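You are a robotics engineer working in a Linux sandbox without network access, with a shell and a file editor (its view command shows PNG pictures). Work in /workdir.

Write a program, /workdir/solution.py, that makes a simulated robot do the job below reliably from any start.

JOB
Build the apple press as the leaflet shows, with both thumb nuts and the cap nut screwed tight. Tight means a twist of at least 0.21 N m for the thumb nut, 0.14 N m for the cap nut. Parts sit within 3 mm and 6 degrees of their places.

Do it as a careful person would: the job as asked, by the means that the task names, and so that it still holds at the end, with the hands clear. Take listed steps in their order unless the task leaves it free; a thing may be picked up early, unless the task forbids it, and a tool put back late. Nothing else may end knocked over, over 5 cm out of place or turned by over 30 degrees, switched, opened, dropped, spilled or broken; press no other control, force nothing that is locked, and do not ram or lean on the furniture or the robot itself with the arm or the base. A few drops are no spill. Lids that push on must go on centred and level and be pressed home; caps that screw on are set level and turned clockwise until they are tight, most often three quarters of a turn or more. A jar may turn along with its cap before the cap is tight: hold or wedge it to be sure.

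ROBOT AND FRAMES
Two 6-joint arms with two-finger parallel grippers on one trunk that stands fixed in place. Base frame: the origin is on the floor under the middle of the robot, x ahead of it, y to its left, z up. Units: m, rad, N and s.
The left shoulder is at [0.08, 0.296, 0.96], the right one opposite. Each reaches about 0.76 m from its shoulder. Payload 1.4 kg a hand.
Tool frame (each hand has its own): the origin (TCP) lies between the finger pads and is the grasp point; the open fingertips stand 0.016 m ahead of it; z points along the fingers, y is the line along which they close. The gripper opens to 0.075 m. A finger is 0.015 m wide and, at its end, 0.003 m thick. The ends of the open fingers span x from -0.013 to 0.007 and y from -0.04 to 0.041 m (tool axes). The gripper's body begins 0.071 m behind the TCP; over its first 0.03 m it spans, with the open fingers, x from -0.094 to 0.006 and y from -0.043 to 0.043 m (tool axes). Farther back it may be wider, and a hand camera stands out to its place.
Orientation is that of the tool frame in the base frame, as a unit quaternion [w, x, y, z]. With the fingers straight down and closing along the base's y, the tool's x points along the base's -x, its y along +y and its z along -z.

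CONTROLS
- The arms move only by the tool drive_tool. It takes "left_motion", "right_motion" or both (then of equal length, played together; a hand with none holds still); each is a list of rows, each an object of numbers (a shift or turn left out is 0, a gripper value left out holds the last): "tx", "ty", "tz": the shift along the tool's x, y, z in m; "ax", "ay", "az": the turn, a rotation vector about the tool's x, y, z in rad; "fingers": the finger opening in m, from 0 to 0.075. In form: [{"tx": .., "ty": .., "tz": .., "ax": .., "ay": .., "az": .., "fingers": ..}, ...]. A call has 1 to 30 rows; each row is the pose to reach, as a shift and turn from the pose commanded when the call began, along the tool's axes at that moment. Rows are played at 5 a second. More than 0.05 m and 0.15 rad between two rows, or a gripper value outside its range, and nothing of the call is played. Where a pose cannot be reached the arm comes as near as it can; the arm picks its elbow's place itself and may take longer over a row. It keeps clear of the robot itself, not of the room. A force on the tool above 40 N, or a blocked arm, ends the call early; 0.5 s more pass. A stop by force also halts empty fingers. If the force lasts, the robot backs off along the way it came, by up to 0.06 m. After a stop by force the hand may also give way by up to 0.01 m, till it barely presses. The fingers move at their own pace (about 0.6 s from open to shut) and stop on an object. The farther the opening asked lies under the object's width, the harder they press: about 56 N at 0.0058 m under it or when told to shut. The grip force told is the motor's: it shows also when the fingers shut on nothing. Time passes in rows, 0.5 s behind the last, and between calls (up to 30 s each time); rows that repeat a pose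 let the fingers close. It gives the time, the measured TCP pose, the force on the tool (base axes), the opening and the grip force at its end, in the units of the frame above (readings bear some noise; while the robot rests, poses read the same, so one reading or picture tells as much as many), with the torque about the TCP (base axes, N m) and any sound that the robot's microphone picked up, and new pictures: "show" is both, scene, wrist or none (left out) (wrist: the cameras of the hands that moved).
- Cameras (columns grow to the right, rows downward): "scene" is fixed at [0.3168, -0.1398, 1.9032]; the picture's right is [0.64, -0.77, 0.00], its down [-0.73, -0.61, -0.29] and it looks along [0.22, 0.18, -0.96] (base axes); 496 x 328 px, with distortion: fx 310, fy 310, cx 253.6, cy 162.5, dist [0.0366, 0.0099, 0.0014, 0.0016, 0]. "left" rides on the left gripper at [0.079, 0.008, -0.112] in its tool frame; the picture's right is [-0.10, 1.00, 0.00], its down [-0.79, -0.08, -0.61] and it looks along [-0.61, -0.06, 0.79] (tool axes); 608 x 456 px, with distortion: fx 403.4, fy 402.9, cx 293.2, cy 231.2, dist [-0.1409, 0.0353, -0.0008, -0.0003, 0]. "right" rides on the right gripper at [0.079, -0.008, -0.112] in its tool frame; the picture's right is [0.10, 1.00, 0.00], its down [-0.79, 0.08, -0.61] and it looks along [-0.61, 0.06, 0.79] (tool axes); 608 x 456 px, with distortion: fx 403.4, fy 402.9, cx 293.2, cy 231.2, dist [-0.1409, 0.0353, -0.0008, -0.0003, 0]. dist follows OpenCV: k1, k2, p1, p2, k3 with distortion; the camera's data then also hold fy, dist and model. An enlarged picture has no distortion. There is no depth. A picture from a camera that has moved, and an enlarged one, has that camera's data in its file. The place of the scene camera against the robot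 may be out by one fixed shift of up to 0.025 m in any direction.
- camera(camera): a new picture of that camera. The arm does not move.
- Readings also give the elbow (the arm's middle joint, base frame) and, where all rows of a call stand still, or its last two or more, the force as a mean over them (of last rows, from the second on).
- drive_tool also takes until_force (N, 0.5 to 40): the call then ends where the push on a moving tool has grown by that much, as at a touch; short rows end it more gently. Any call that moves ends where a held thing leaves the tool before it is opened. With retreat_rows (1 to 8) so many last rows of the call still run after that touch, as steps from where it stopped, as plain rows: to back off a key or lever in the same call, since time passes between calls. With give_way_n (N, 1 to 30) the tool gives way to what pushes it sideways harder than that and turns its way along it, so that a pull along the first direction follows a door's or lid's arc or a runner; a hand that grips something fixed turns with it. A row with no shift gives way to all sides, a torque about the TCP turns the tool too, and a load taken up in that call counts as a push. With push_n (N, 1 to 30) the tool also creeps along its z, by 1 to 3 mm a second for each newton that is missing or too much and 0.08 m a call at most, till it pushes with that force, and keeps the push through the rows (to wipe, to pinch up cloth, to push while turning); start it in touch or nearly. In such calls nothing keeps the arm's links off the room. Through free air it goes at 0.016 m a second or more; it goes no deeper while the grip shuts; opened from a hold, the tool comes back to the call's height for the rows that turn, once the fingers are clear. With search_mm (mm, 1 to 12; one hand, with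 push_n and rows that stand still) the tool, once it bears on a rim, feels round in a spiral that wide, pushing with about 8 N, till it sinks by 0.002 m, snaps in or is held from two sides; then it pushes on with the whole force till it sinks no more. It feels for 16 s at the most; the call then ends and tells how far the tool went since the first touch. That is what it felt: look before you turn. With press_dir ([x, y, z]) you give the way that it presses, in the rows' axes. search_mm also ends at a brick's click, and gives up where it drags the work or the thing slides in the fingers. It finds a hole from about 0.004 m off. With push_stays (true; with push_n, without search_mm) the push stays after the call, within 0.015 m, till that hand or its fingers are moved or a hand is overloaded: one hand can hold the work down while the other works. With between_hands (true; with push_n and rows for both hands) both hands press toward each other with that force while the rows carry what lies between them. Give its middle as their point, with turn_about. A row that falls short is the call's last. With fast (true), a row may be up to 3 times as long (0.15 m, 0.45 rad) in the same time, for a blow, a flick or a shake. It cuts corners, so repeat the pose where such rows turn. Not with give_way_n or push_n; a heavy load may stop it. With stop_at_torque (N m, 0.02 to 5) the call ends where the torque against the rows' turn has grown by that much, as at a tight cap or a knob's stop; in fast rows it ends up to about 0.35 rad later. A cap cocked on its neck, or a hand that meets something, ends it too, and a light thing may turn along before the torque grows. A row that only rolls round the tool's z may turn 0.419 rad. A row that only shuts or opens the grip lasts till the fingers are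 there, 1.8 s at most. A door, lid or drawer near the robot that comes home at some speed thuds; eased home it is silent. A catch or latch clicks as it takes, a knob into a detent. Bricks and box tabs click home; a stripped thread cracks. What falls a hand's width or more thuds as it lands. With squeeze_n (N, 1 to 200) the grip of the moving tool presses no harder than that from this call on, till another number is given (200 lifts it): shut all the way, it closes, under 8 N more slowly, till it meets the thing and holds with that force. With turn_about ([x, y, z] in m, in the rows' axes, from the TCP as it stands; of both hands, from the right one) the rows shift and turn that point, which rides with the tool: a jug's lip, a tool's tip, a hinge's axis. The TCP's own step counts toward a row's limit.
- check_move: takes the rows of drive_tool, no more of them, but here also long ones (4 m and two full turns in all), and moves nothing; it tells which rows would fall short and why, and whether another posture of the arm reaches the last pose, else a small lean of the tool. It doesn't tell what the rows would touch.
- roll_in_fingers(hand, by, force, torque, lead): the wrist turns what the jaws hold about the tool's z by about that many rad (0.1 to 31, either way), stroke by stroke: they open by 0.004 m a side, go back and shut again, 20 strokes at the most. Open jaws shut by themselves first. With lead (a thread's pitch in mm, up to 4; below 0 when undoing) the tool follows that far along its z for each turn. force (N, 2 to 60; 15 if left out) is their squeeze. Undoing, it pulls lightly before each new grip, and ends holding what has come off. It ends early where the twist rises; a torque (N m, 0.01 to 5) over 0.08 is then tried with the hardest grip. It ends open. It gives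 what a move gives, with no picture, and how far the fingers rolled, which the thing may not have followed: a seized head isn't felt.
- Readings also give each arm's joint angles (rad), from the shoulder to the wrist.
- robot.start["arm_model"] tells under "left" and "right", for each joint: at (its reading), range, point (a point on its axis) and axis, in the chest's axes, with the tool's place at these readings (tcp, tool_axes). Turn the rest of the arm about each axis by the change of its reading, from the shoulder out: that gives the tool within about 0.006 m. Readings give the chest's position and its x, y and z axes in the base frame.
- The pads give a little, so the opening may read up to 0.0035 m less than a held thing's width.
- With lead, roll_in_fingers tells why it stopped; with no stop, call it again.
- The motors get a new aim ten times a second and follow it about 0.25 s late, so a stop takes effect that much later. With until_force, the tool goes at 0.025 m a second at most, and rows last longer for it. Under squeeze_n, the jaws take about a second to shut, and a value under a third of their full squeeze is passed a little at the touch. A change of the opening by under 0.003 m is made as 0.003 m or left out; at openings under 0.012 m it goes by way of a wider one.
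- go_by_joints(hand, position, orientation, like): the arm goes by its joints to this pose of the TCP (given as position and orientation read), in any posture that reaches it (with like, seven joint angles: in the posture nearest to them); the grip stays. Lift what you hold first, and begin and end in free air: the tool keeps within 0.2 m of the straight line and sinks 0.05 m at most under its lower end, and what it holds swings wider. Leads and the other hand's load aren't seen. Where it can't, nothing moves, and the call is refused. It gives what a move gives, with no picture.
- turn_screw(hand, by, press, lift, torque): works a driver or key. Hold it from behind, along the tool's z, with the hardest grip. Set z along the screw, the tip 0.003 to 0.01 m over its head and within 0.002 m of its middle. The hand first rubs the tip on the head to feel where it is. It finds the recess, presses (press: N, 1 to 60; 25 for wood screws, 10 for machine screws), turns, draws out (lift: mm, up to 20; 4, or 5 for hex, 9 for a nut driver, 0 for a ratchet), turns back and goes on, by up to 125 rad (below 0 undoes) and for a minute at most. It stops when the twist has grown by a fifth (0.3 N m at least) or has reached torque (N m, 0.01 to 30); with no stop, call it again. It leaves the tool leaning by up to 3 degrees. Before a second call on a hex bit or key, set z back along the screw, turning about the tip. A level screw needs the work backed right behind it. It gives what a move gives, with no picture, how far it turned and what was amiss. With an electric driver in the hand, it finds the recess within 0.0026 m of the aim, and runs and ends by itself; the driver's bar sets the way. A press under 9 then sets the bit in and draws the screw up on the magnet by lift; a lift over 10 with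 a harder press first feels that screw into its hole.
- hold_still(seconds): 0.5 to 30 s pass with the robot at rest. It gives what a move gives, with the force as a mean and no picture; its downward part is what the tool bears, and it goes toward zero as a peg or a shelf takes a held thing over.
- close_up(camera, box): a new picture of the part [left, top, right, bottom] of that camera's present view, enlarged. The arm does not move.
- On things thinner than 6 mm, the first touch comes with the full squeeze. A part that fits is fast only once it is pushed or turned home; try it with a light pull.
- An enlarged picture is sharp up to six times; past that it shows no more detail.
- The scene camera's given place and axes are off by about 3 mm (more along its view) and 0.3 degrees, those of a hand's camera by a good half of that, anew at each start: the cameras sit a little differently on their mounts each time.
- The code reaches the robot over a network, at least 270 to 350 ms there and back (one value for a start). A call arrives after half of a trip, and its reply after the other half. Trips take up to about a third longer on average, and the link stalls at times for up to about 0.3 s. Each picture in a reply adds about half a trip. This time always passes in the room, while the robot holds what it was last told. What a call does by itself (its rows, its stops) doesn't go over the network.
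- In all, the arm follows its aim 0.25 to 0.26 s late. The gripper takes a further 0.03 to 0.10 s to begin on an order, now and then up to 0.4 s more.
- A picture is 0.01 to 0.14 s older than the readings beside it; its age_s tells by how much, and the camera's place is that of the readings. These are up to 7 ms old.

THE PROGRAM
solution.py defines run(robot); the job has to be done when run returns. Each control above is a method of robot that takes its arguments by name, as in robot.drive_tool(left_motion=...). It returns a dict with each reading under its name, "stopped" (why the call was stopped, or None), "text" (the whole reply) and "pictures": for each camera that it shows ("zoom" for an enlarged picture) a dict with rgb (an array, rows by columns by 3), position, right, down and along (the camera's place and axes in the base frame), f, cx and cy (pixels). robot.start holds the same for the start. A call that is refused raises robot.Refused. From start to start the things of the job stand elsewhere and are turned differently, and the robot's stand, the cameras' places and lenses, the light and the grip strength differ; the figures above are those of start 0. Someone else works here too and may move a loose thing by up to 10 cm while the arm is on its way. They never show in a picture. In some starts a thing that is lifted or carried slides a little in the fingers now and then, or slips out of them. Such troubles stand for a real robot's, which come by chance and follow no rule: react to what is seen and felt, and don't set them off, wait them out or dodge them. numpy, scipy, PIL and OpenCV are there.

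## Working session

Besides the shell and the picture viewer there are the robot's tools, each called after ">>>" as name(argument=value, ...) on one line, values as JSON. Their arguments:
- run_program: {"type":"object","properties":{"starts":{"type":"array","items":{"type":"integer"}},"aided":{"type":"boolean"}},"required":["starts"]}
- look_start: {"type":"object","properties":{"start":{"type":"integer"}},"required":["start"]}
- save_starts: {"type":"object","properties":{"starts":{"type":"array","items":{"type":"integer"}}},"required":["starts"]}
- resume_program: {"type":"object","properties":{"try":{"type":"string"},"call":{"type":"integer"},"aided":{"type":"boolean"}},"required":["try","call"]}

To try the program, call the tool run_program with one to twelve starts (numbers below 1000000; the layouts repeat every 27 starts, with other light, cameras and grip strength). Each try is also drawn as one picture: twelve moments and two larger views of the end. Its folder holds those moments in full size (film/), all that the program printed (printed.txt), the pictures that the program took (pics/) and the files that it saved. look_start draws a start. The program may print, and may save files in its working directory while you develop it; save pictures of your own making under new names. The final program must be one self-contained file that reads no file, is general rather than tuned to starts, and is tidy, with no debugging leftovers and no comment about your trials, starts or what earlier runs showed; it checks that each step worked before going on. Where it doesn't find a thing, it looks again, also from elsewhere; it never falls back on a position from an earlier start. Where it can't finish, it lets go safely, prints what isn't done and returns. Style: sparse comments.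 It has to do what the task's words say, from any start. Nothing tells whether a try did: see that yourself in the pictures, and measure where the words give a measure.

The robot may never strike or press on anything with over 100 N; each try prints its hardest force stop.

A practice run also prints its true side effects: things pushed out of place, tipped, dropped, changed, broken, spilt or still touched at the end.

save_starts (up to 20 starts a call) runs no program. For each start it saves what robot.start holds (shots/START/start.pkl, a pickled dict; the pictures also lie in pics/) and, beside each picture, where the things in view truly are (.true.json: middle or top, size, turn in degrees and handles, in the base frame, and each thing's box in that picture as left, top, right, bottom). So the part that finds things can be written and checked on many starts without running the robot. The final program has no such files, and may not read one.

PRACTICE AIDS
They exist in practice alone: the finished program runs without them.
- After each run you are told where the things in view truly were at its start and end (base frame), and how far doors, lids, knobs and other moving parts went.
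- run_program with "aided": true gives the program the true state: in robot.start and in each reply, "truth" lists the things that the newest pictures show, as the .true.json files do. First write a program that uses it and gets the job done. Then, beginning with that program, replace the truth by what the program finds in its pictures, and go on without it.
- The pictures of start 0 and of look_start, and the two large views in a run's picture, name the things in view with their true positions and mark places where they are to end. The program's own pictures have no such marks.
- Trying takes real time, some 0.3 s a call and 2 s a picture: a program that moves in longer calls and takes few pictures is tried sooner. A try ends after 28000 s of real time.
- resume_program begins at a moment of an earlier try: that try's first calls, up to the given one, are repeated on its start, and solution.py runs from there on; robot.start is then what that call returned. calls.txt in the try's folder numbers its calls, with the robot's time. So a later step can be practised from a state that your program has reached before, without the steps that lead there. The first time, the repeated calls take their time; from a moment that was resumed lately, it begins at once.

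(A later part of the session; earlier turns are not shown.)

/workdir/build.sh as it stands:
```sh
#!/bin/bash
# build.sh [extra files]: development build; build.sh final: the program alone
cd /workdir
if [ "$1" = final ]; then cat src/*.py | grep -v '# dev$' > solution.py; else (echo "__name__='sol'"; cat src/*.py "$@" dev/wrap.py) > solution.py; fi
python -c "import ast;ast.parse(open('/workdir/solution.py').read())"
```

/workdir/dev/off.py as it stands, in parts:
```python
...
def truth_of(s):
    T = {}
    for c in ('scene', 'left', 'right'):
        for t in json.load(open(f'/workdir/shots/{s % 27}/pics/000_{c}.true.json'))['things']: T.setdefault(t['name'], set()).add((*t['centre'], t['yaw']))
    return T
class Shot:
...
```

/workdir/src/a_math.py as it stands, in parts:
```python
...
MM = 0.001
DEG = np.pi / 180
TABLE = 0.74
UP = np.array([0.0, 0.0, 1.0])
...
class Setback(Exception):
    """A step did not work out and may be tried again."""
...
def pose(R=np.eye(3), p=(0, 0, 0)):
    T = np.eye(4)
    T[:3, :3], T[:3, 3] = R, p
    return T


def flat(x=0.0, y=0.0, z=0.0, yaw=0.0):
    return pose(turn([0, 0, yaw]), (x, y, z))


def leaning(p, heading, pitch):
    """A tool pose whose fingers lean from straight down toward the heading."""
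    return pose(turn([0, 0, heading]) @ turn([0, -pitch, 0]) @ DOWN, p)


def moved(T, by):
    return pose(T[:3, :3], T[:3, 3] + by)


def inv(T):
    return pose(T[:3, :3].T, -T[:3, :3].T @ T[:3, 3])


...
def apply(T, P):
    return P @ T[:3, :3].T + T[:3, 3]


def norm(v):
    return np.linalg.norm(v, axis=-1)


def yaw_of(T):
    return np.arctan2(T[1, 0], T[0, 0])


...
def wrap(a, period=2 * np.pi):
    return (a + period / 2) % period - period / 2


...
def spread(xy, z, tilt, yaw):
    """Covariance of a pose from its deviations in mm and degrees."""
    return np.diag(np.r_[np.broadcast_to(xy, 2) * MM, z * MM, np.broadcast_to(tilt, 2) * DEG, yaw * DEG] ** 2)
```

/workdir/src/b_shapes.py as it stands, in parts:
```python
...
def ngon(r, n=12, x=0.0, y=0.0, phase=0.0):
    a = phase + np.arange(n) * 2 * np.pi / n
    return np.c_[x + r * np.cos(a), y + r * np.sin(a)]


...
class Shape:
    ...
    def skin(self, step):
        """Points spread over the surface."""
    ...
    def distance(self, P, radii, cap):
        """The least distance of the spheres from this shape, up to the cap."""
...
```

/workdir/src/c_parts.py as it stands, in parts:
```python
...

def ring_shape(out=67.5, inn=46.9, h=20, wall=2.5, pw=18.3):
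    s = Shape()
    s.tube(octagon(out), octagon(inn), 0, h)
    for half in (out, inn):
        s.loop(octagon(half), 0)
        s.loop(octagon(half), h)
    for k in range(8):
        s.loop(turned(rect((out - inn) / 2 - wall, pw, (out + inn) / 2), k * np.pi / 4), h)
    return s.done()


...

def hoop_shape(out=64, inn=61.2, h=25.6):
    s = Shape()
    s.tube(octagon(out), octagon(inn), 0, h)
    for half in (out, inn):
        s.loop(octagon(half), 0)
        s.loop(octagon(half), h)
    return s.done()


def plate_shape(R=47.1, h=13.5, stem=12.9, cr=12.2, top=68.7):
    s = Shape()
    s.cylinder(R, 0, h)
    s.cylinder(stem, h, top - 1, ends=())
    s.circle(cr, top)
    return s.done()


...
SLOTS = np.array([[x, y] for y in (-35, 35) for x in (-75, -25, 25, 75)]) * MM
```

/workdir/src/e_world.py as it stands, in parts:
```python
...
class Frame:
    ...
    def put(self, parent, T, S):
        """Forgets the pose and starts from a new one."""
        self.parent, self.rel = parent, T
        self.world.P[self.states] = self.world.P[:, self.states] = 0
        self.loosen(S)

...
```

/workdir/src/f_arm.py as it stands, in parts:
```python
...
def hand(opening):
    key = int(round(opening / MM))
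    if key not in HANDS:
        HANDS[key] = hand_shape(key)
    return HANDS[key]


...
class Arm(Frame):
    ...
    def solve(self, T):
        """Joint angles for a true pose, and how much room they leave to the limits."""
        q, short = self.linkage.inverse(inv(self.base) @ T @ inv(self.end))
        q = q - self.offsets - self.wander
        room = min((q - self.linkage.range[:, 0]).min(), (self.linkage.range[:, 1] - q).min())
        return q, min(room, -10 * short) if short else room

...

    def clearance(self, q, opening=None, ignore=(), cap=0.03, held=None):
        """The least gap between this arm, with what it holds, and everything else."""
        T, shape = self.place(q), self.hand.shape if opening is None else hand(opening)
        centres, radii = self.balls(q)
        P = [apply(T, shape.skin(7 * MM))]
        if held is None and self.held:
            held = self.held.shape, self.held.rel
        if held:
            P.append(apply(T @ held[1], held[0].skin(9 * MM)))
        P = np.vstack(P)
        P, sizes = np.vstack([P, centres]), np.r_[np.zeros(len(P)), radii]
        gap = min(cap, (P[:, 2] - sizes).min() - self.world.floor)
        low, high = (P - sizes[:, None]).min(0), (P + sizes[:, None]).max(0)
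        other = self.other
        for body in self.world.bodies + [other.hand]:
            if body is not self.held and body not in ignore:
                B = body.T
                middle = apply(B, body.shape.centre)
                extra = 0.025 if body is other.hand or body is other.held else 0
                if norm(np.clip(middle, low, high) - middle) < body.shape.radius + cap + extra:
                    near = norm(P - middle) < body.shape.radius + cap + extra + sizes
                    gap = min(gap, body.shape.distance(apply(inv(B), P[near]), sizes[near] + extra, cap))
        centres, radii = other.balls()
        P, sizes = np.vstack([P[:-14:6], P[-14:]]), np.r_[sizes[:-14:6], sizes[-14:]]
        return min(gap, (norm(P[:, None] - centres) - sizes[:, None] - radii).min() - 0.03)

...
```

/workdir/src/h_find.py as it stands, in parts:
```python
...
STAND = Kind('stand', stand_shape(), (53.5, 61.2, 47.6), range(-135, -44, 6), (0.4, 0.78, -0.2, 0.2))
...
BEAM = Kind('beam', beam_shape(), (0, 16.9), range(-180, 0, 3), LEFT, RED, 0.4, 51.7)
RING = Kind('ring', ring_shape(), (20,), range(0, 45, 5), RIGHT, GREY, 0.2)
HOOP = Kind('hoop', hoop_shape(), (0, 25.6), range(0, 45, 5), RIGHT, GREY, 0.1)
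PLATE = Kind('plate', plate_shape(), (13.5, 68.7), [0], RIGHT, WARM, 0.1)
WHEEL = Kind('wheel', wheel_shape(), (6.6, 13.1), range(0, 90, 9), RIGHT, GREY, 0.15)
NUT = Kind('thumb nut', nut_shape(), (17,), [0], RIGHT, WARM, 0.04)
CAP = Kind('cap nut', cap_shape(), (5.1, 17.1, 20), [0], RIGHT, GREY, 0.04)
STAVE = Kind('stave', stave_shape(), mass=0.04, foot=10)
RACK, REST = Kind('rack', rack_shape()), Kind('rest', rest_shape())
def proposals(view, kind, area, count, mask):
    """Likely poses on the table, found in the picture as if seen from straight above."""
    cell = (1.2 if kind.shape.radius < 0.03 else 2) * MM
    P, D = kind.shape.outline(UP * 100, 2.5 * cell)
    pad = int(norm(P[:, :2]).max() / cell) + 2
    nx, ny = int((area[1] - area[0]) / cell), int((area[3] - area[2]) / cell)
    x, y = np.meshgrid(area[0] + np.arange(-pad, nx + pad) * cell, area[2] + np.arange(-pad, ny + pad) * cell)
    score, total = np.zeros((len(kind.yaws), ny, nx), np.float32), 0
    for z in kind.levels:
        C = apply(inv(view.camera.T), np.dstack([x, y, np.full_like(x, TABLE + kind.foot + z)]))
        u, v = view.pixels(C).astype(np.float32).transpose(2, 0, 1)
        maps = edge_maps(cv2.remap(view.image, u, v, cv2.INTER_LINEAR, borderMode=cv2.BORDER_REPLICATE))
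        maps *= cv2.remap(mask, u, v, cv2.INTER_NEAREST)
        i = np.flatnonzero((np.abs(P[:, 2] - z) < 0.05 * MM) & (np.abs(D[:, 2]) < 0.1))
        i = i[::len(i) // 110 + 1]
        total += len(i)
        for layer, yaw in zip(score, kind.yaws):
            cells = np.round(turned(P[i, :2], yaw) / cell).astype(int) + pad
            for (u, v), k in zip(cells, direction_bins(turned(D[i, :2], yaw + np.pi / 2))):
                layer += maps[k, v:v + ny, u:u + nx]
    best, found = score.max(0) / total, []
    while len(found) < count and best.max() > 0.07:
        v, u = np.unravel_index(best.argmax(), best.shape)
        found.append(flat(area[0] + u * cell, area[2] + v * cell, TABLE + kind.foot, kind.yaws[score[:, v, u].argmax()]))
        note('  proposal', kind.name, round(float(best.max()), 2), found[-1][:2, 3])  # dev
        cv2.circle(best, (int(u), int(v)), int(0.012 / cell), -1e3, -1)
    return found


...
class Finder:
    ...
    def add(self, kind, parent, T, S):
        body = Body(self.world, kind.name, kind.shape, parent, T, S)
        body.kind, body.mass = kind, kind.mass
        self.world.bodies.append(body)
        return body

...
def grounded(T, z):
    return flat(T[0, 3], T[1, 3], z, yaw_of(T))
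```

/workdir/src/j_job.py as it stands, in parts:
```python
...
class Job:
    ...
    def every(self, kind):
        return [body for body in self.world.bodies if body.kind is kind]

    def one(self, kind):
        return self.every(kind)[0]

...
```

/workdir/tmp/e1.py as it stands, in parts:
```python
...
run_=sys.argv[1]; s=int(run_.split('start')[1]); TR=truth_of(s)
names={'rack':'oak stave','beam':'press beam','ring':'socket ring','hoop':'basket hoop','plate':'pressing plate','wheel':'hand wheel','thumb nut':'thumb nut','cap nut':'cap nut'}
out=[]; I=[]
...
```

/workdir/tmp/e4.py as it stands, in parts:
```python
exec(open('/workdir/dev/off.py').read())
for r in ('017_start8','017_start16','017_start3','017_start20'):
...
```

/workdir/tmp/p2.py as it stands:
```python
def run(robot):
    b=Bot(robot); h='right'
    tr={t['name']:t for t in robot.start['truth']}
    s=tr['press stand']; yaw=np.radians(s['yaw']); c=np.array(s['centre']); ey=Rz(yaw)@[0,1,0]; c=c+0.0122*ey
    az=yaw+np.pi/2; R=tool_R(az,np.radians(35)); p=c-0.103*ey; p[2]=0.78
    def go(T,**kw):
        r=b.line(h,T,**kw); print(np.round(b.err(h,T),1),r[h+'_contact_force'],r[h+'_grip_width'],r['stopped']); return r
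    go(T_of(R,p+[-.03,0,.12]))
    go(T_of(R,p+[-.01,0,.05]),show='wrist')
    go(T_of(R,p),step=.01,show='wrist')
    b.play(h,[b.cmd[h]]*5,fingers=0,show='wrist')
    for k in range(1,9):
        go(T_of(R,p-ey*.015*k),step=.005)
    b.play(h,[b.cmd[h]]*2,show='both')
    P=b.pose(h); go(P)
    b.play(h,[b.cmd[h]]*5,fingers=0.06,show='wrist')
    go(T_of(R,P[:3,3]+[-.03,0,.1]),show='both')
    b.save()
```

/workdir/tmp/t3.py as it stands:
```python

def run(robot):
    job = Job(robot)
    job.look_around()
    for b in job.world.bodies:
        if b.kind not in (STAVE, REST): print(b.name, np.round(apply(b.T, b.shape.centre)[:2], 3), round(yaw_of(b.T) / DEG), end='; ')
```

```bash
cd /workdir && python - <<'E'
def edit(p,*pairs):
    s=open(p).read()
    for a,b in pairs:
        assert a in s,(p,a)
        s=s.replace(a,b)
    open(p,'w').write(s)
open('/workdir/dev/ed.py','w').write('''def edit(p,*pairs):
    p='/workdir/'+p; s=open(p).read()
    for a,b in pairs:
        assert s.count(a)==1,(p,s.count(a),a)
        s=s.replace(a,b)
    open(p,'w').write(s)
''')
edit('/workdir/src/c_parts.py',("out=64, inn=61.2, h=25.6","out=64.15, inn=61.35, h=25.7"),("out=67.5, inn=46.9, h=20, wall=2.5, pw=18.3","out=67.55, inn=46.75, h=19.8, wall=2.7, pw=18.2"),("R=47.1, h=13.5, stem=12.9, cr=12.2, top=68.7","R=47.4, h=12.4, stem=13.15, cr=12.65, top=67.2"))
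edit('/workdir/src/h_find.py',("< 0.05 * MM","< 0.6 * MM"),("(13.5, 68.7)","(12.4, 67.2)"))
edit('/workdir/src/f_arm.py',("""    def clearance(self, q, opening=None, ignore=(), cap=0.03, held=None):""","""    def clearance(self, q, opening=None, ignore=(), cap=0.03, held=None):"""),
("P = [apply(T, shape.skin(7 * MM))]","P = [apply(T, shape.skin((7 if cap > 0.01 else 4) * MM))]"))
E
cat > src/i_plan.py <<'E'


# ---------------------------------------------------------------- choosing grips

PAD = np.array([-1, 0, 7]) * MM
PITCHES = np.arange(10, 72, 7.5) * DEG
STANDOFF = 0.035


class Grip:
    """A way to hold a part: the pads' middle in its frame (mm), the hand's lean and the width."""

    def __init__(self, point, heading, pitch, width, spare, cost=0.0):
        self.point, self.heading, self.pitch = np.array(point) * MM, heading, pitch
        self.T = leaning(self.point, heading, pitch) @ pose(p=-PAD)
        self.width, self.opening, self.loose = width * MM, (width + 2 * spare) * MM, (width + 8) * MM
        self.cost = cost + ((pitch - 20 * DEG) / (35 * DEG)) ** 2


def wall_grips(radius, z, width):
    return [Grip((*ngon(radius, 8)[k], z), k * np.pi / 4 + side * np.pi / 2, pitch, width, 9)
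            for k in range(8) for side in (-1, 1) for pitch in PITCHES]


def round_grips(z, width, spare, count=24, phase=0.0):
    return [Grip((0, 0, z), phase + k * 2 * np.pi / count, pitch, width, spare)
            for k in range(count) for pitch in PITCHES]


def stave_grips():
    grips = []
    for k, pitch in product(range(4), PITCHES):
        ahead = np.array([np.cos(k * np.pi / 2), np.sin(k * np.pi / 2)])
        ways = ((0, 87, 14, 0), (5, 87, 14, 0.2), (0, 104, 7, 0.8)) if k % 2 else ((0, 93, 34.8, 0), (0, 101, 34.8, 0.5))
        grips += [Grip((*(shift * ahead), z), k * np.pi / 2, pitch, width, 6, cost) for shift, z, width, cost in ways]
    return grips


def strain(arm, T, rise):
    """How awkward a pose and the one above it are for the arm; infinite if out of reach."""
    q, room = arm.solve(T)
    if room > 0.08:
        room = min(room, arm.solve(moved(T, rise * UP))[1] + 0.04)
    if room < 0.08:
        return np.inf
    return 3 * max(1 - room / 0.5, 0) ** 2 + ((q[4] - np.pi / 2) / 1.1) ** 2 + (q[5] / 2.2) ** 2


def crowding(arm, T, rise, opening, body):
    """How near the open hand comes to other things at a pose and above it."""
    gap = 1.0
    for height in (0, rise / 3, rise):
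        gap = min(gap, arm.clearance(arm.solve(moved(T, height * UP))[0], opening, [body], 6 * MM, held=()))
        if gap < 0.8 * MM:
            return np.inf
    return 4 * (1 - gap / (6 * MM)) ** 2


class Task:
    """Where a part goes, in its parent's frame, and how: heights over the seat are in mm."""

    def __init__(self, arm, bodies, grips, parent, seats, entry, release=0.0, force=0.0, lift=30):
        self.arm, self.bodies, self.grips, self.parent, self.seats = arm, bodies, grips, parent, seats
        self.entry, self.release, self.force, self.lift = entry * MM, release * MM, force, lift * MM

    def frame(self):
        return self.parent.T if self.parent else pose()

    def choices(self, grip):
        return [(0.0, seat) for seat in self.seats]

    def liking(self, body):
        return 0.0

    def placings(self, grip, G):
        for cost, seat in self.choices(grip):
            T = self.frame() @ flat(z=self.release) @ seat @ G
            cost += strain(self.arm, T, self.entry - self.release + 0.015)
            if cost < np.inf:
                yield cost, seat, T

    def plan(self):
        """The best part, grip and seat, by the ease of both picking and placing."""
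        arm, options, picks, places = self.arm, [], {}, {}
        for grip in self.grips:
            costs = [(strain(arm, body.T @ grip.T, max(self.lift, STANDOFF)) + self.liking(body), body)
                     for body in self.bodies]
            costs = [c for c in costs if c[0] < np.inf]
            for i, (cost, seat, T) in enumerate(self.placings(grip, grip.T) if costs else ()):
                options += [(grip.cost + cost + pick, body, grip, seat, i, T) for pick, body in costs]
        best = np.inf, None
        for cost, body, grip, seat, i, T in sorted(options, key=lambda option: option[0]):
            if cost >= best[0]:
                break
            if (body, grip) not in picks:
                P = apply(grip.T, hand(grip.loose).skin(4 * MM))
                fits = body.shape.distance(P, np.zeros(len(P)), 2 * MM) > 0.8 * MM
                picks[body, grip] = crowding(arm, body.T @ grip.T, STANDOFF, grip.opening, body) if fits else np.inf
            cost += picks[body, grip]
            if cost < best[0]:
                if (grip, i) not in places:
                    places[grip, i] = crowding(arm, T, self.entry - self.release + 0.015, grip.loose, body)
                if cost + places[grip, i] < best[0]:
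                    best = cost + places[grip, i], (body, grip, seat)
        if not best[1]:
            raise Setback(f'no grip for the {self.bodies[0].name}')
        self.cost = best[0]
        return best[1]


class StaveTask(Task):
    def liking(self, body):
        """The far ones go first, since only the near ones can be had from the side."""
        return 25 * (0.55 - norm((body.T[:3, 3] - self.arm.linkage.foot)[:2]))


class ScrewTask(Task):
    """The hand is set down at the start of the longest stroke that it can make round the stud."""

    def __init__(self, *args, **options):
        super().__init__(*args, **options)
        self.strokes = {}

    def tool(self, grip, heading, height):
        centre = (self.frame() @ self.seats[0])[:3, 3]
        return leaning(centre + (grip.point[2] + height) * UP, heading, grip.pitch) @ pose(p=-PAD)

    def stroke(self, grip):
        if grip.pitch not in self.strokes:
            arm = self.arm
            ahead = np.arctan2(*(self.tool(grip, 0, 0)[:3, 3] - arm.linkage.foot)[1::-1])

            def free(heading):
                T = self.tool(grip, heading, 0)
                return (strain(arm, T, self.entry + 0.015) < 3.2
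                        and arm.clearance(arm.solve(T)[0], grip.loose, self.bodies, 0.011, held=()) > 1.5 * MM
                        and arm.clearance(arm.solve(moved(T, 0.012 * UP))[0], grip.loose, self.bodies, 0.011, held=()) > 0.009)
            headings = ahead + np.arange(-70, 71, 10) * DEG
            good = np.flatnonzero([free(heading) for heading in headings])
            run = max(np.split(good, np.flatnonzero(np.diff(good) > 1) + 1), key=len)
            self.strokes[grip.pitch] = headings[run[[-1, 0]]] if len(run) > 3 else None
        return self.strokes[grip.pitch]

    def choices(self, grip):
        if self.stroke(grip) is None:
            return []
        first, last = self.stroke(grip)
        seat = self.frame() @ self.seats[0]
        return [(5 / (first - last), self.seats[0] @ flat(yaw=first - grip.heading - yaw_of(seat)))]
E
cat > tmp/dry.py <<'E'
exec(open('/workdir/dev/off.py').read())
def scene(s, stand=None):
    job=Job(Shot(s)); TR={k:np.array(sorted(v)) for k,v in truth_of(s).items()}; f=job.finder; S=spread(1,1,1,1); job.world.floor=TABLE
    def T(name,i=0,z=TABLE): x,y,_,yaw=TR[name][i]; return flat(x,y,z,yaw*DEG)
    job.stand=f.add(STAND,None,T('press stand')@flat(0,0.0122) if stand is None else stand,S)
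    for k,n in ((RING,'socket ring'),(HOOP,'basket hoop'),(PLATE,'pressing plate'),(WHEEL,'hand wheel')): f.add(k,None,T(n),S)
    for i in range(len(TR.get('thumb nut',[]))): f.add(NUT,None,T('thumb nut',i),S)
    while len(job.every(NUT))<2: f.add(NUT,None,flat(0.55,-0.33+0.06*len(job.every(NUT)),TABLE),S)
    f.add(CAP,None,flat(0.54,-0.39,TABLE),S)
    b=f.add(BEAM,None,T('press beam',z=TABLE+BEAM.foot),S); f.add(REST,None,grounded(b.T,TABLE),S)
    st=TR['oak stave']; assert len(st)==8
    rack=f.add(RACK,None,flat(*st[:,:2].mean(0),TABLE,st[0,3]*DEG),S)
    for x,y in SLOTS: f.add(STAVE,rack,flat(x,y,STAVE.foot),S)
    for arm in (job.left,job.right): arm.q=arm.solve(leaning((0.27, arm.sign * 0.36, 1.0), arm.sign * 15 * DEG, 10 * DEG))[0]
    return job
def do(job,task,label):
    t=time.time()
    try: body,grip,seat=task.plan()
    except Setback: return f'{label}:FAIL'
    body.put(task.parent,seat,spread(1,1,1,1)); task.done=body
    extra=f'/{np.diff(task.stroke(grip))[0]/-DEG:.0f}' if isinstance(task,ScrewTask) else ''
    return f'{label}:{task.cost:.1f}/{grip.pitch/DEG:.0f}{extra}'+(f'[{time.time()-t:.0f}s]' if time.time()-t>3 else '')
def dry(job):
    L,R,st=job.left,job.right,job.stand; o=[]; eight=lambda z:[flat(z=z*MM,yaw=k*np.pi/4) for k in range(8)]
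    ring=job.one(RING)
    o.append(do(job,Task(R,[ring],wall_grips(57.15,19,20.8),st,eight(39.8),22,13),'ring')); ring.put(st,flat(z=0.0398),spread(1,1,1,1))
    left=job.every(STAVE); pockets=[flat(yaw=k*np.pi/4)@flat(0.0572,0,0.003) for k in range(8)]
    pockets.sort(key=lambda P:-norm(((ring.T@P)[:3,3]-L.linkage.foot)[:2]))
    for P in pockets:
        t=StaveTask(L,left,stave_grips(),ring,[P,P@flat(yaw=np.pi)],17); o.append(do(job,t,'s'))
        if hasattr(t,'done'): left.remove(t.done)
    o.append(do(job,Task(R,[job.one(HOOP)],wall_grips(62.75,25.2,2.8),st,eight(137.3),16,1),'hoop'))
    o.append(do(job,Task(R,[job.one(PLATE)],round_grips(62,26.3,9),st,[flat(z=0.0612,yaw=k*np.pi/12) for k in range(24)],104,12),'plate'))
    o.append(do(job,Task(L,[job.one(BEAM)],round_grips(34,15.8,9),st,[flat(z=0.185),flat(z=0.185,yaw=np.pi)],28,lift=45),'beam'))
    nuts=job.every(NUT); nuts[1].put(None,flat(0.36,0.04,TABLE),spread(1,1,1,1))
    for arm,nut in zip((R,L),nuts): o.append(do(job,ScrewTask(arm,[nut],round_grips(12,29.5,9),st,[flat(-arm.sign*0.0985,0,0.202)],10),'nut'))
    o.append(do(job,Task(R,[job.one(WHEEL)],round_grips(12.5,32,5,4,np.pi/4),st,[flat(z=0.233,yaw=k*np.pi/2) for k in range(4)],24),'wheel'))
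    o.append(do(job,ScrewTask(R,[job.one(CAP)],round_grips(12,26.2,9),st,[flat(z=0.247)],10),'cap'))
    return ' '.join(o)
if len(sys.argv)>1:
    for x,y,yaw in ((0.5,0,-90),(0.53,0,-90),(0.56,0,-90),(0.59,0,-90),(0.53,-0.04,-90),(0.53,0.03,-90),(0.53,0,-75),(0.53,0,-105)):
        t=time.time(); print(x,y,yaw,dry(scene(int(sys.argv[1]),flat(x,y,TABLE,yaw*DEG))),f'{time.time()-t:.0f}s',flush=True)
E
./build.sh tmp/t3.py && python tmp/dry.py 7
```

```text
0.5 0 -90 ring:2.0/32[4s] s:3.3/40 s:4.1/55 s:3.2/48 s:2.4/25 s:3.8/25 s:4.8/48 s:4.3/25 s:5.3/25 hoop:2.2/40 plate:0.1/32 beam:0.7/40 nut:4.7/32/120 nut:5.1/32/120 wheel:1.0/40 cap:5.9/48/100 14s
0.53 0 -90 ring:2.0/32 s:3.3/40 s:7.3/63 s:3.2/48 s:2.4/32 s:2.4/25 s:4.8/48 s:4.4/25 s:6.0/32 hoop:2.2/40 plate:0.3/40 beam:1.0/40 nut:5.0/32/100 nut:5.2/32/100 wheel:1.1/40 cap:6.4/48/80 12s
0.56 0 -90 ring:2.0/32 s:4.7/48 s:9.8/48 s:3.0/48 s:2.9/40 s:2.5/32 s:4.6/48 s:4.6/32 s:7.0/25 hoop:2.2/40 plate:0.3/40 beam:1.0/48 nut:5.5/40/100 nut:5.5/40/100 wheel:1.6/48 cap:7.8/48/60 11s
0.59 0 -90 ring:2.0/32 s:5.7/55 s:10.9/55 s:3.4/55 s:FAIL s:2.6/40 s:3.1/48 s:5.1/40 s:7.0/32 hoop:2.2/40 plate:2.0/48[3s] beam:1.2/48 nut:6.6/48/100 nut:6.7/48/100 wheel:3.6/48 cap:FAIL 12s
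0.53 -0.04 -90 ring:2.0/32 s:4.6/48 s:7.3/70 s:3.2/48 s:2.9/40 s:2.5/32 s:4.8/48 s:4.5/32 s:7.0/25 hoop:2.2/40 plate:0.1/32 beam:1.1/48 nut:4.9/40/120 nut:5.3/40/100 wheel:1.0/40 cap:6.1/48/100 10s
0.53 0.03 -90 ring:2.0/32 s:3.3/40 s:7.0/63 s:3.2/48 s:2.5/32 s:2.4/25 s:4.8/48 s:4.4/25 s:5.2/25 hoop:2.2/40 plate:0.3/40 beam:0.6/40 nut:5.4/48/120 nut:5.3/40/120 wheel:1.6/48 cap:7.3/48/60 13s
0.53 0 -75 ring:2.0/32 s:3.3/40 s:3.9/55 s:3.4/48 s:2.5/32 s:3.9/32 s:4.2/25 s:5.1/48 s:6.9/18 hoop:2.3/40 plate:0.3/40 beam:1.2/48 nut:5.4/40/100 nut:5.2/32/120 wheel:1.7/48 cap:6.4/48/80 13s
0.53 0 -105 ring:2.0/32 s:3.3/40 s:7.8/40 s:3.1/40 s:3.1/48 s:4.5/48 s:4.1/25 s:4.6/32 s:5.3/32 hoop:2.2/40 plate:0.3/40 beam:0.5/40 nut:4.9/32/120 nut:5.4/40/100 wheel:1.0/40 cap:6.4/48/80 11s
```

```bash
cd /workdir && cat >> src/i_plan.py <<'E'


SPOUT = np.array([0, -103, 44])


def trail(start, goal):
    """The stand's poses while its spout is drawn straight to the goal; it follows like a trailer."""
    spout, tail = apply(start, SPOUT * MM)[:2], apply(start, np.array([0, 0.13, 0]))[:2]
    length, poses = norm(spout - tail), []
    for point in np.linspace(spout, goal, int(norm(goal - spout) / 0.012) + 2):
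        back = (tail - point) / norm(tail - point)
        tail = point + length * back
        poses.append(flat(*(point - SPOUT[1] * MM * back), TABLE, np.arctan2(-back[0], back[1])))
    return poses


def remoteness(T):
    """How badly a place suits the work on the stand."""
    return (max(T[0, 3] - 0.495, 0) / 0.03) ** 2 + (T[1, 3] / 0.035) ** 2 + (wrap(yaw_of(T) + 86 * DEG) / (18 * DEG)) ** 2


def plan_haul(world, stand, ignore=()):
    """The arm, grip and path that bring the stand nearest to where both arms work well."""
    skin, best = stand.shape.skin(9 * MM), (remoteness(stand.T) - 1.0, None)
    others = [body for body in world.bodies if body is not stand and body not in ignore]
    paths = [trail(stand.T, np.array(goal)) for goal in product(np.arange(0.39, 0.52, 0.01), np.arange(-0.06, 0.065, 0.015))]
    for poses in sorted(paths, key=lambda poses: remoteness(poses[-1])):
        cost = remoteness(poses[-1])
        if cost >= best[0]:
            break
        gaps = [min(body.shape.distance(apply(inv(body.T) @ T, skin), np.zeros(len(skin)), 0.025) for body in others)
                for T in poses[::-2] + poses[:1]]
        if min(gaps) < min(0.012, gaps[-1] - MM):
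            continue
        cost += 1.5 * (1 - gaps[0] / 0.025) ** 2
        for arm, pitch in product(world.arms, PITCHES[2:5]):
            grip = Grip(SPOUT, np.pi / 2, pitch, 27, 7)
            total = cost + 0.1 * grip.cost + 0.3 * max(strain(arm, T @ grip.T, STANDOFF) for T in (poses[0], poses[-1]))
            if total < best[0] and all(arm.clearance(arm.solve(T @ grip.T)[0], grip.opening, [stand, *ignore], 0.012) > 0.01
                                       for T in poses[::-2]):
                best = total, (arm, grip, poses)
    return best[1]
E
cat > tmp/dry2.py <<'E'
sys_argv=__import__('sys').argv; args=sys_argv[1:]; del sys_argv[1:]
exec(open('/workdir/tmp/dry.py').read())
for s in map(int,args):
    job=scene(s); t=time.time(); p=plan_haul(job.world,job.stand); a=job.stand.T
    if p: job.stand.rel=p[2][-1]
    b=job.stand.T
    print(s,a[:2,3],round(yaw_of(a)/DEG),'->',b[:2,3],round(yaw_of(b)/DEG),p and (p[0].side,round(p[1].pitch/DEG)),f'{time.time()-t:.1f}s',dry(job),flush=True)
E
./build.sh tmp/t3.py; export OMP_NUM_THREADS=1 OPENBLAS_NUM_THREADS=1; (python tmp/dry2.py $(seq 0 13) > tmp/o1.txt 2>&1 & python tmp/dry2.py $(seq 14 26) > tmp/o2.txt 2>&1; wait); cat tmp/o1.txt tmp/o2.txt | sed 's/\[[0-9]s\]//g'
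```

```text
0 [0.578 0.017] -90 -> [0.493 0.025] -93 ('left', 25) 0.5s ring:1.9/32 s:3.1/32 s:4.5/55 s:3.6/48 s:2.7/25 s:4.0/25 s:5.1/48 s:4.7/18 s:5.1/25 hoop:2.8/48 plate:0.1/32 beam:0.6/40 nut:4.8/32/120 nut:5.9/25/120 wheel:1.0/40 cap:5.9/40/70
1 [ 0.652 -0.042] -93 -> [ 0.492 -0.014] -98 ('left', 32) 0.2s ring:2.0/32 s:2.6/40 s:6.7/40 s:3.7/48 s:3.3/32 s:3.3/25 s:4.8/48 s:4.8/25 s:5.6/25 hoop:2.2/40 plate:0.4/32 beam:0.3/32 nut:5.2/32/140 nut:5.2/40/120 wheel:0.7/32 cap:5.5/48/110
2 [ 0.629 -0.056] -94 -> [ 0.491 -0.02 ] -101 ('left', 32) 0.2s ring:2.6/40 s:3.3/40 s:7.5/40 s:3.0/48 s:2.4/32 s:3.7/25 s:4.6/48 s:4.4/25 s:4.7/25 hoop:2.9/48 plate:0.2/32 beam:0.7/40 nut:5.1/32/140 nut:5.3/40/120 wheel:0.7/32 cap:5.8/40/100
3 [0.624 0.011] -94 -> [0.493 0.012] -92 ('left', 25) 0.4s ring:2.4/40 s:3.4/32 s:4.7/55 s:3.7/48 s:2.9/25 s:4.3/25 s:5.3/48 s:4.8/18 s:5.4/25 hoop:2.4/40 plate:0.1/32 beam:0.2/32 nut:4.5/32/120 nut:6.0/40/140 wheel:1.0/40 cap:5.9/48/100
4 [0.631 0.01 ] -82 -> [ 0.492 -0.004] -84 ('right', 25) 0.3s ring:2.6/40 s:2.5/32 s:3.2/48 s:3.3/48 s:2.3/25 s:3.4/25 s:4.7/48 s:4.2/25 s:6.0/25 hoop:2.9/40 plate:0.1/32 beam:0.5/40 nut:4.9/32/120 nut:5.7/25/120 wheel:1.1/40 cap:5.6/40/80
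5 [ 0.567 -0.008] -94 -> [ 0.493 -0.006] -93 ('left', 25) 0.2s ring:1.9/32 s:4.0/32 s:5.1/55 s:4.1/48 s:3.3/25 s:4.7/25 s:5.7/48 s:5.2/25 s:6.0/25 hoop:1.8/32 plate:0.1/32 beam:0.2/32 nut:5.1/25/120 nut:5.1/32/120 wheel:0.8/32 cap:5.6/40/80
6 [0.562 0.015] -82 -> [0.492 0.001] -81 ('right', 25) 0.1s ring:2.0/32 s:4.1/32 s:4.6/40 s:5.2/48 s:4.2/25 s:5.1/25 s:6.5/25 s:6.0/18 s:7.7/10 hoop:1.8/32 plate:0.1/32 beam:1.2/48 nut:4.8/40/130 nut:5.5/25/120 wheel:1.1/40 cap:5.6/40/80
7 [ 0.615 -0.019] -90 -> [ 0.493 -0.006] -94 ('left', 25) 0.2s ring:2.0/32 s:3.2/32 s:4.4/55 s:3.2/48 s:2.4/25 s:3.8/25 s:4.8/48 s:4.3/25 s:5.1/25 hoop:2.2/40 plate:0.1/32 beam:0.7/40 nut:5.0/25/120 nut:5.1/32/120 wheel:0.8/32 cap:5.5/40/80
8 [ 0.667 -0.049] -77 -> [ 0.492 -0.   ] -99 ('right', 25) 0.5s ring:1.8/32 s:2.1/40 s:6.1/32 s:3.1/48 s:2.7/25 s:3.4/25 s:4.1/55 s:4.2/25 s:4.8/25 hoop:2.4/40 plate:0.1/32 beam:0.9/48 nut:6.1/48/140 nut:5.3/32/120 wheel:0.8/32 cap:5.6/40/80
9 [0.621 0.035] -88 -> [0.512 0.013] -83 ('right', 32) 0.9s ring:1.9/32 s:3.3/40 s:3.9/48 s:3.9/48 s:3.0/25 s:3.9/25 s:5.3/48 s:4.8/25 s:6.7/25 hoop:2.9/48 plate:0.3/32 beam:0.4/32 nut:5.1/32/100 nut:4.9/32/120 wheel:1.1/40 cap:6.3/48/80
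10 [0.627 0.005] -93 -> [0.503 0.   ] -90 ('right', 25) 0.5s ring:1.8/32 s:5.0/40 s:6.2/55 s:5.4/48 s:4.5/25 s:5.6/25 s:6.9/25 s:6.4/25 s:7.5/25 hoop:1.8/32 plate:0.1/32 beam:0.6/32 nut:4.8/32/120 nut:5.1/32/120 wheel:1.1/40 cap:6.0/48/100
11 [0.628 0.041] -90 -> [0.493 0.034] -88 ('left', 25) 0.7s ring:2.3/40 s:3.8/32 s:4.5/48 s:4.2/48 s:3.3/25 s:4.7/25 s:5.8/48 s:5.2/18 s:5.9/25 hoop:2.8/40 plate:0.2/32 beam:1.3/55 nut:4.7/40/120 nut:5.6/25/120 wheel:1.1/40 cap:6.9/40/60
12 [0.598 0.003] -89 -> [0.493 0.002] -89 ('right', 25) 0.1s ring:1.9/32 s:1.7/32 s:3.2/48 s:3.1/48 s:2.4/25 s:2.7/25 s:4.2/25 s:4.0/18 s:5.3/25 hoop:2.2/40 plate:0.1/32 beam:1.5/55 nut:4.6/32/120 nut:6.0/25/120 wheel:1.0/40 cap:5.6/40/80
13 [ 0.667 -0.008] -101 -> [ 0.493 -0.006] -93 ('left', 32) 0.3s ring:2.0/32 s:3.0/32 s:4.5/55 s:3.5/48 s:2.7/25 s:3.7/25 s:4.9/48 s:4.6/25 s:5.4/25 hoop:1.8/32 plate:0.1/32 beam:0.3/32 nut:5.1/25/120 nut:5.1/32/120 wheel:0.9/32 cap:5.6/40/80
14 [ 0.628 -0.035] -86 -> [ 0.493 -0.01 ] -95 ('right', 25) 0.4s ring:1.9/32 s:2.3/40 s:4.7/55 s:2.8/48 s:2.2/32 s:3.3/32 s:4.1/48 s:3.9/25 s:4.6/25 hoop:2.3/40 plate:0.1/32 beam:0.6/40 nut:4.9/25/120 nut:5.3/32/120 wheel:0.7/32 cap:5.1/40/90
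15 [0.627 0.004] -81 -> [ 0.493 -0.005] -84 ('right', 25) 0.2s ring:2.3/40 s:2.8/32 s:4.0/48 s:4.3/48 s:3.5/25 s:3.7/25 s:5.3/25 s:5.0/18 s:7.1/25 hoop:1.8/32 plate:0.1/32 beam:0.5/40 nut:4.8/32/120 nut:5.8/25/120 wheel:1.0/32 cap:5.6/40/80
16 [ 0.575 -0.039] -81 -> [ 0.493 -0.009] -95 ('right', 25) 0.3s ring:1.8/32 s:3.0/32 s:4.5/55 s:2.9/48 s:2.1/25 s:3.4/25 s:4.4/48 s:4.0/25 s:4.7/25 hoop:3.6/55 plate:0.1/32 beam:0.2/32 nut:4.9/25/120 nut:5.2/32/120 wheel:0.7/32 cap:5.1/40/90
17 [ 0.602 -0.04 ] -97 -> [ 0.492 -0.017] -100 ('left', 25) 0.1s ring:2.3/40 s:3.7/40 s:7.3/40 s:3.3/48 s:2.7/32 s:4.1/25 s:4.9/48 s:4.6/25 s:5.0/25 hoop:2.9/48 plate:0.1/32 beam:0.7/48 nut:5.1/32/140 nut:5.3/40/120 wheel:0.7/32 cap:5.9/40/100
18 [ 0.634 -0.053] -80 -> [ 0.492 -0.013] -97 ('right', 25) 0.4s ring:2.4/40 s:2.2/40 s:6.2/63 s:2.8/48 s:2.5/32 s:2.6/25 s:4.3/48 s:4.3/25 s:5.1/25 hoop:2.2/40 plate:0.1/32 beam:1.0/55 nut:4.7/25/120 nut:5.2/40/120 wheel:0.7/32 cap:5.5/48/110
19 [ 0.574 -0.049] -88 -> [ 0.492 -0.026] -96 ('left', 25) 0.4s ring:2.3/40 s:1.9/40 s:5.6/63 s:2.6/48 s:2.2/32 s:2.4/25 s:4.1/48 s:4.0/25 s:5.3/25 hoop:3.7/55 plate:0.1/32 beam:1.6/63 nut:5.1/32/140 nut:5.2/40/120 wheel:0.6/32 cap:5.7/40/100
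20 [ 0.665 -0.044] -93 -> [ 0.492 -0.014] -98 ('right', 25) 0.3s ring:1.9/32 s:1.8/40 s:6.0/40 s:3.0/48 s:2.7/32 s:2.5/25 s:4.0/48 s:4.1/25 s:4.9/25 hoop:1.9/32 plate:0.3/32 beam:0.5/40 nut:5.2/32/140 nut:5.2/40/120 wheel:0.6/32 cap:5.5/48/110
21 [0.63 0.  ] -93 -> [ 0.493 -0.001] -91 ('left', 25) 0.2s ring:1.9/32 s:5.7/32 s:6.9/48 s:6.0/48 s:5.1/25 s:6.5/25 s:7.6/25 s:7.0/25 s:7.9/25 hoop:1.8/32 plate:0.1/32 beam:0.4/32 nut:4.3/32/130 nut:4.9/32/120 wheel:1.0/32 cap:5.6/40/80
22 [0.628 0.031] -90 -> [0.493 0.02 ] -87 ('left', 25) 0.4s ring:2.0/32 s:3.1/32 s:3.7/48 s:3.5/48 s:2.6/25 s:4.0/25 s:5.1/48 s:4.4/18 s:5.3/25 hoop:1.8/32 plate:0.1/32 beam:1.7/63 nut:4.5/40/130 nut:5.6/25/120 wheel:1.2/40 cap:6.2/48/100
23 [ 0.605 -0.05 ] -91 -> [ 0.491 -0.018] -100 ('left', 32) 0.3s ring:2.3/40 s:1.7/40 s:5.7/40 s:2.6/48 s:2.2/32 s:2.4/25 s:3.7/48 s:3.8/25 s:4.4/25 hoop:1.8/32 plate:0.1/32 beam:1.6/63 nut:5.1/32/140 nut:5.3/40/120 wheel:0.7/32 cap:5.9/40/100
24 [ 0.662 -0.058] -96 -> [0.489 0.002] -106 ('left', 40) 0.8s ring:1.9/32 s:2.3/32 s:6.4/32 s:2.2/32 s:2.8/48 s:3.8/48 s:3.5/25 s:4.1/25 s:4.3/25 hoop:2.2/40 plate:0.3/32 beam:0.2/32 nut:5.2/32/140 nut:5.3/40/120 wheel:0.9/32 cap:5.6/40/80
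25 [ 0.59  -0.013] -95 -> [ 0.493 -0.007] -94 ('left', 25) 0.1s ring:2.0/32 s:4.4/32 s:5.7/55 s:4.4/48 s:3.6/25 s:5.1/25 s:6.0/48 s:5.6/25 s:6.2/25 hoop:2.2/40 plate:0.1/32 beam:0.2/32 nut:5.0/25/120 nut:5.2/32/120 wheel:0.8/32 cap:5.5/40/80
26 [ 0.604 -0.038] -83 -> [ 0.493 -0.009] -95 ('right', 25) 0.2s ring:1.9/32 s:2.0/32 s:4.4/55 s:2.7/48 s:2.2/32 s:2.6/25 s:4.0/48 s:3.8/25 s:4.7/25 hoop:2.9/48 plate:0.1/32 beam:1.7/55 nut:4.9/25/120 nut:5.2/32/120 wheel:0.7/32 cap:5.1/40/90
```

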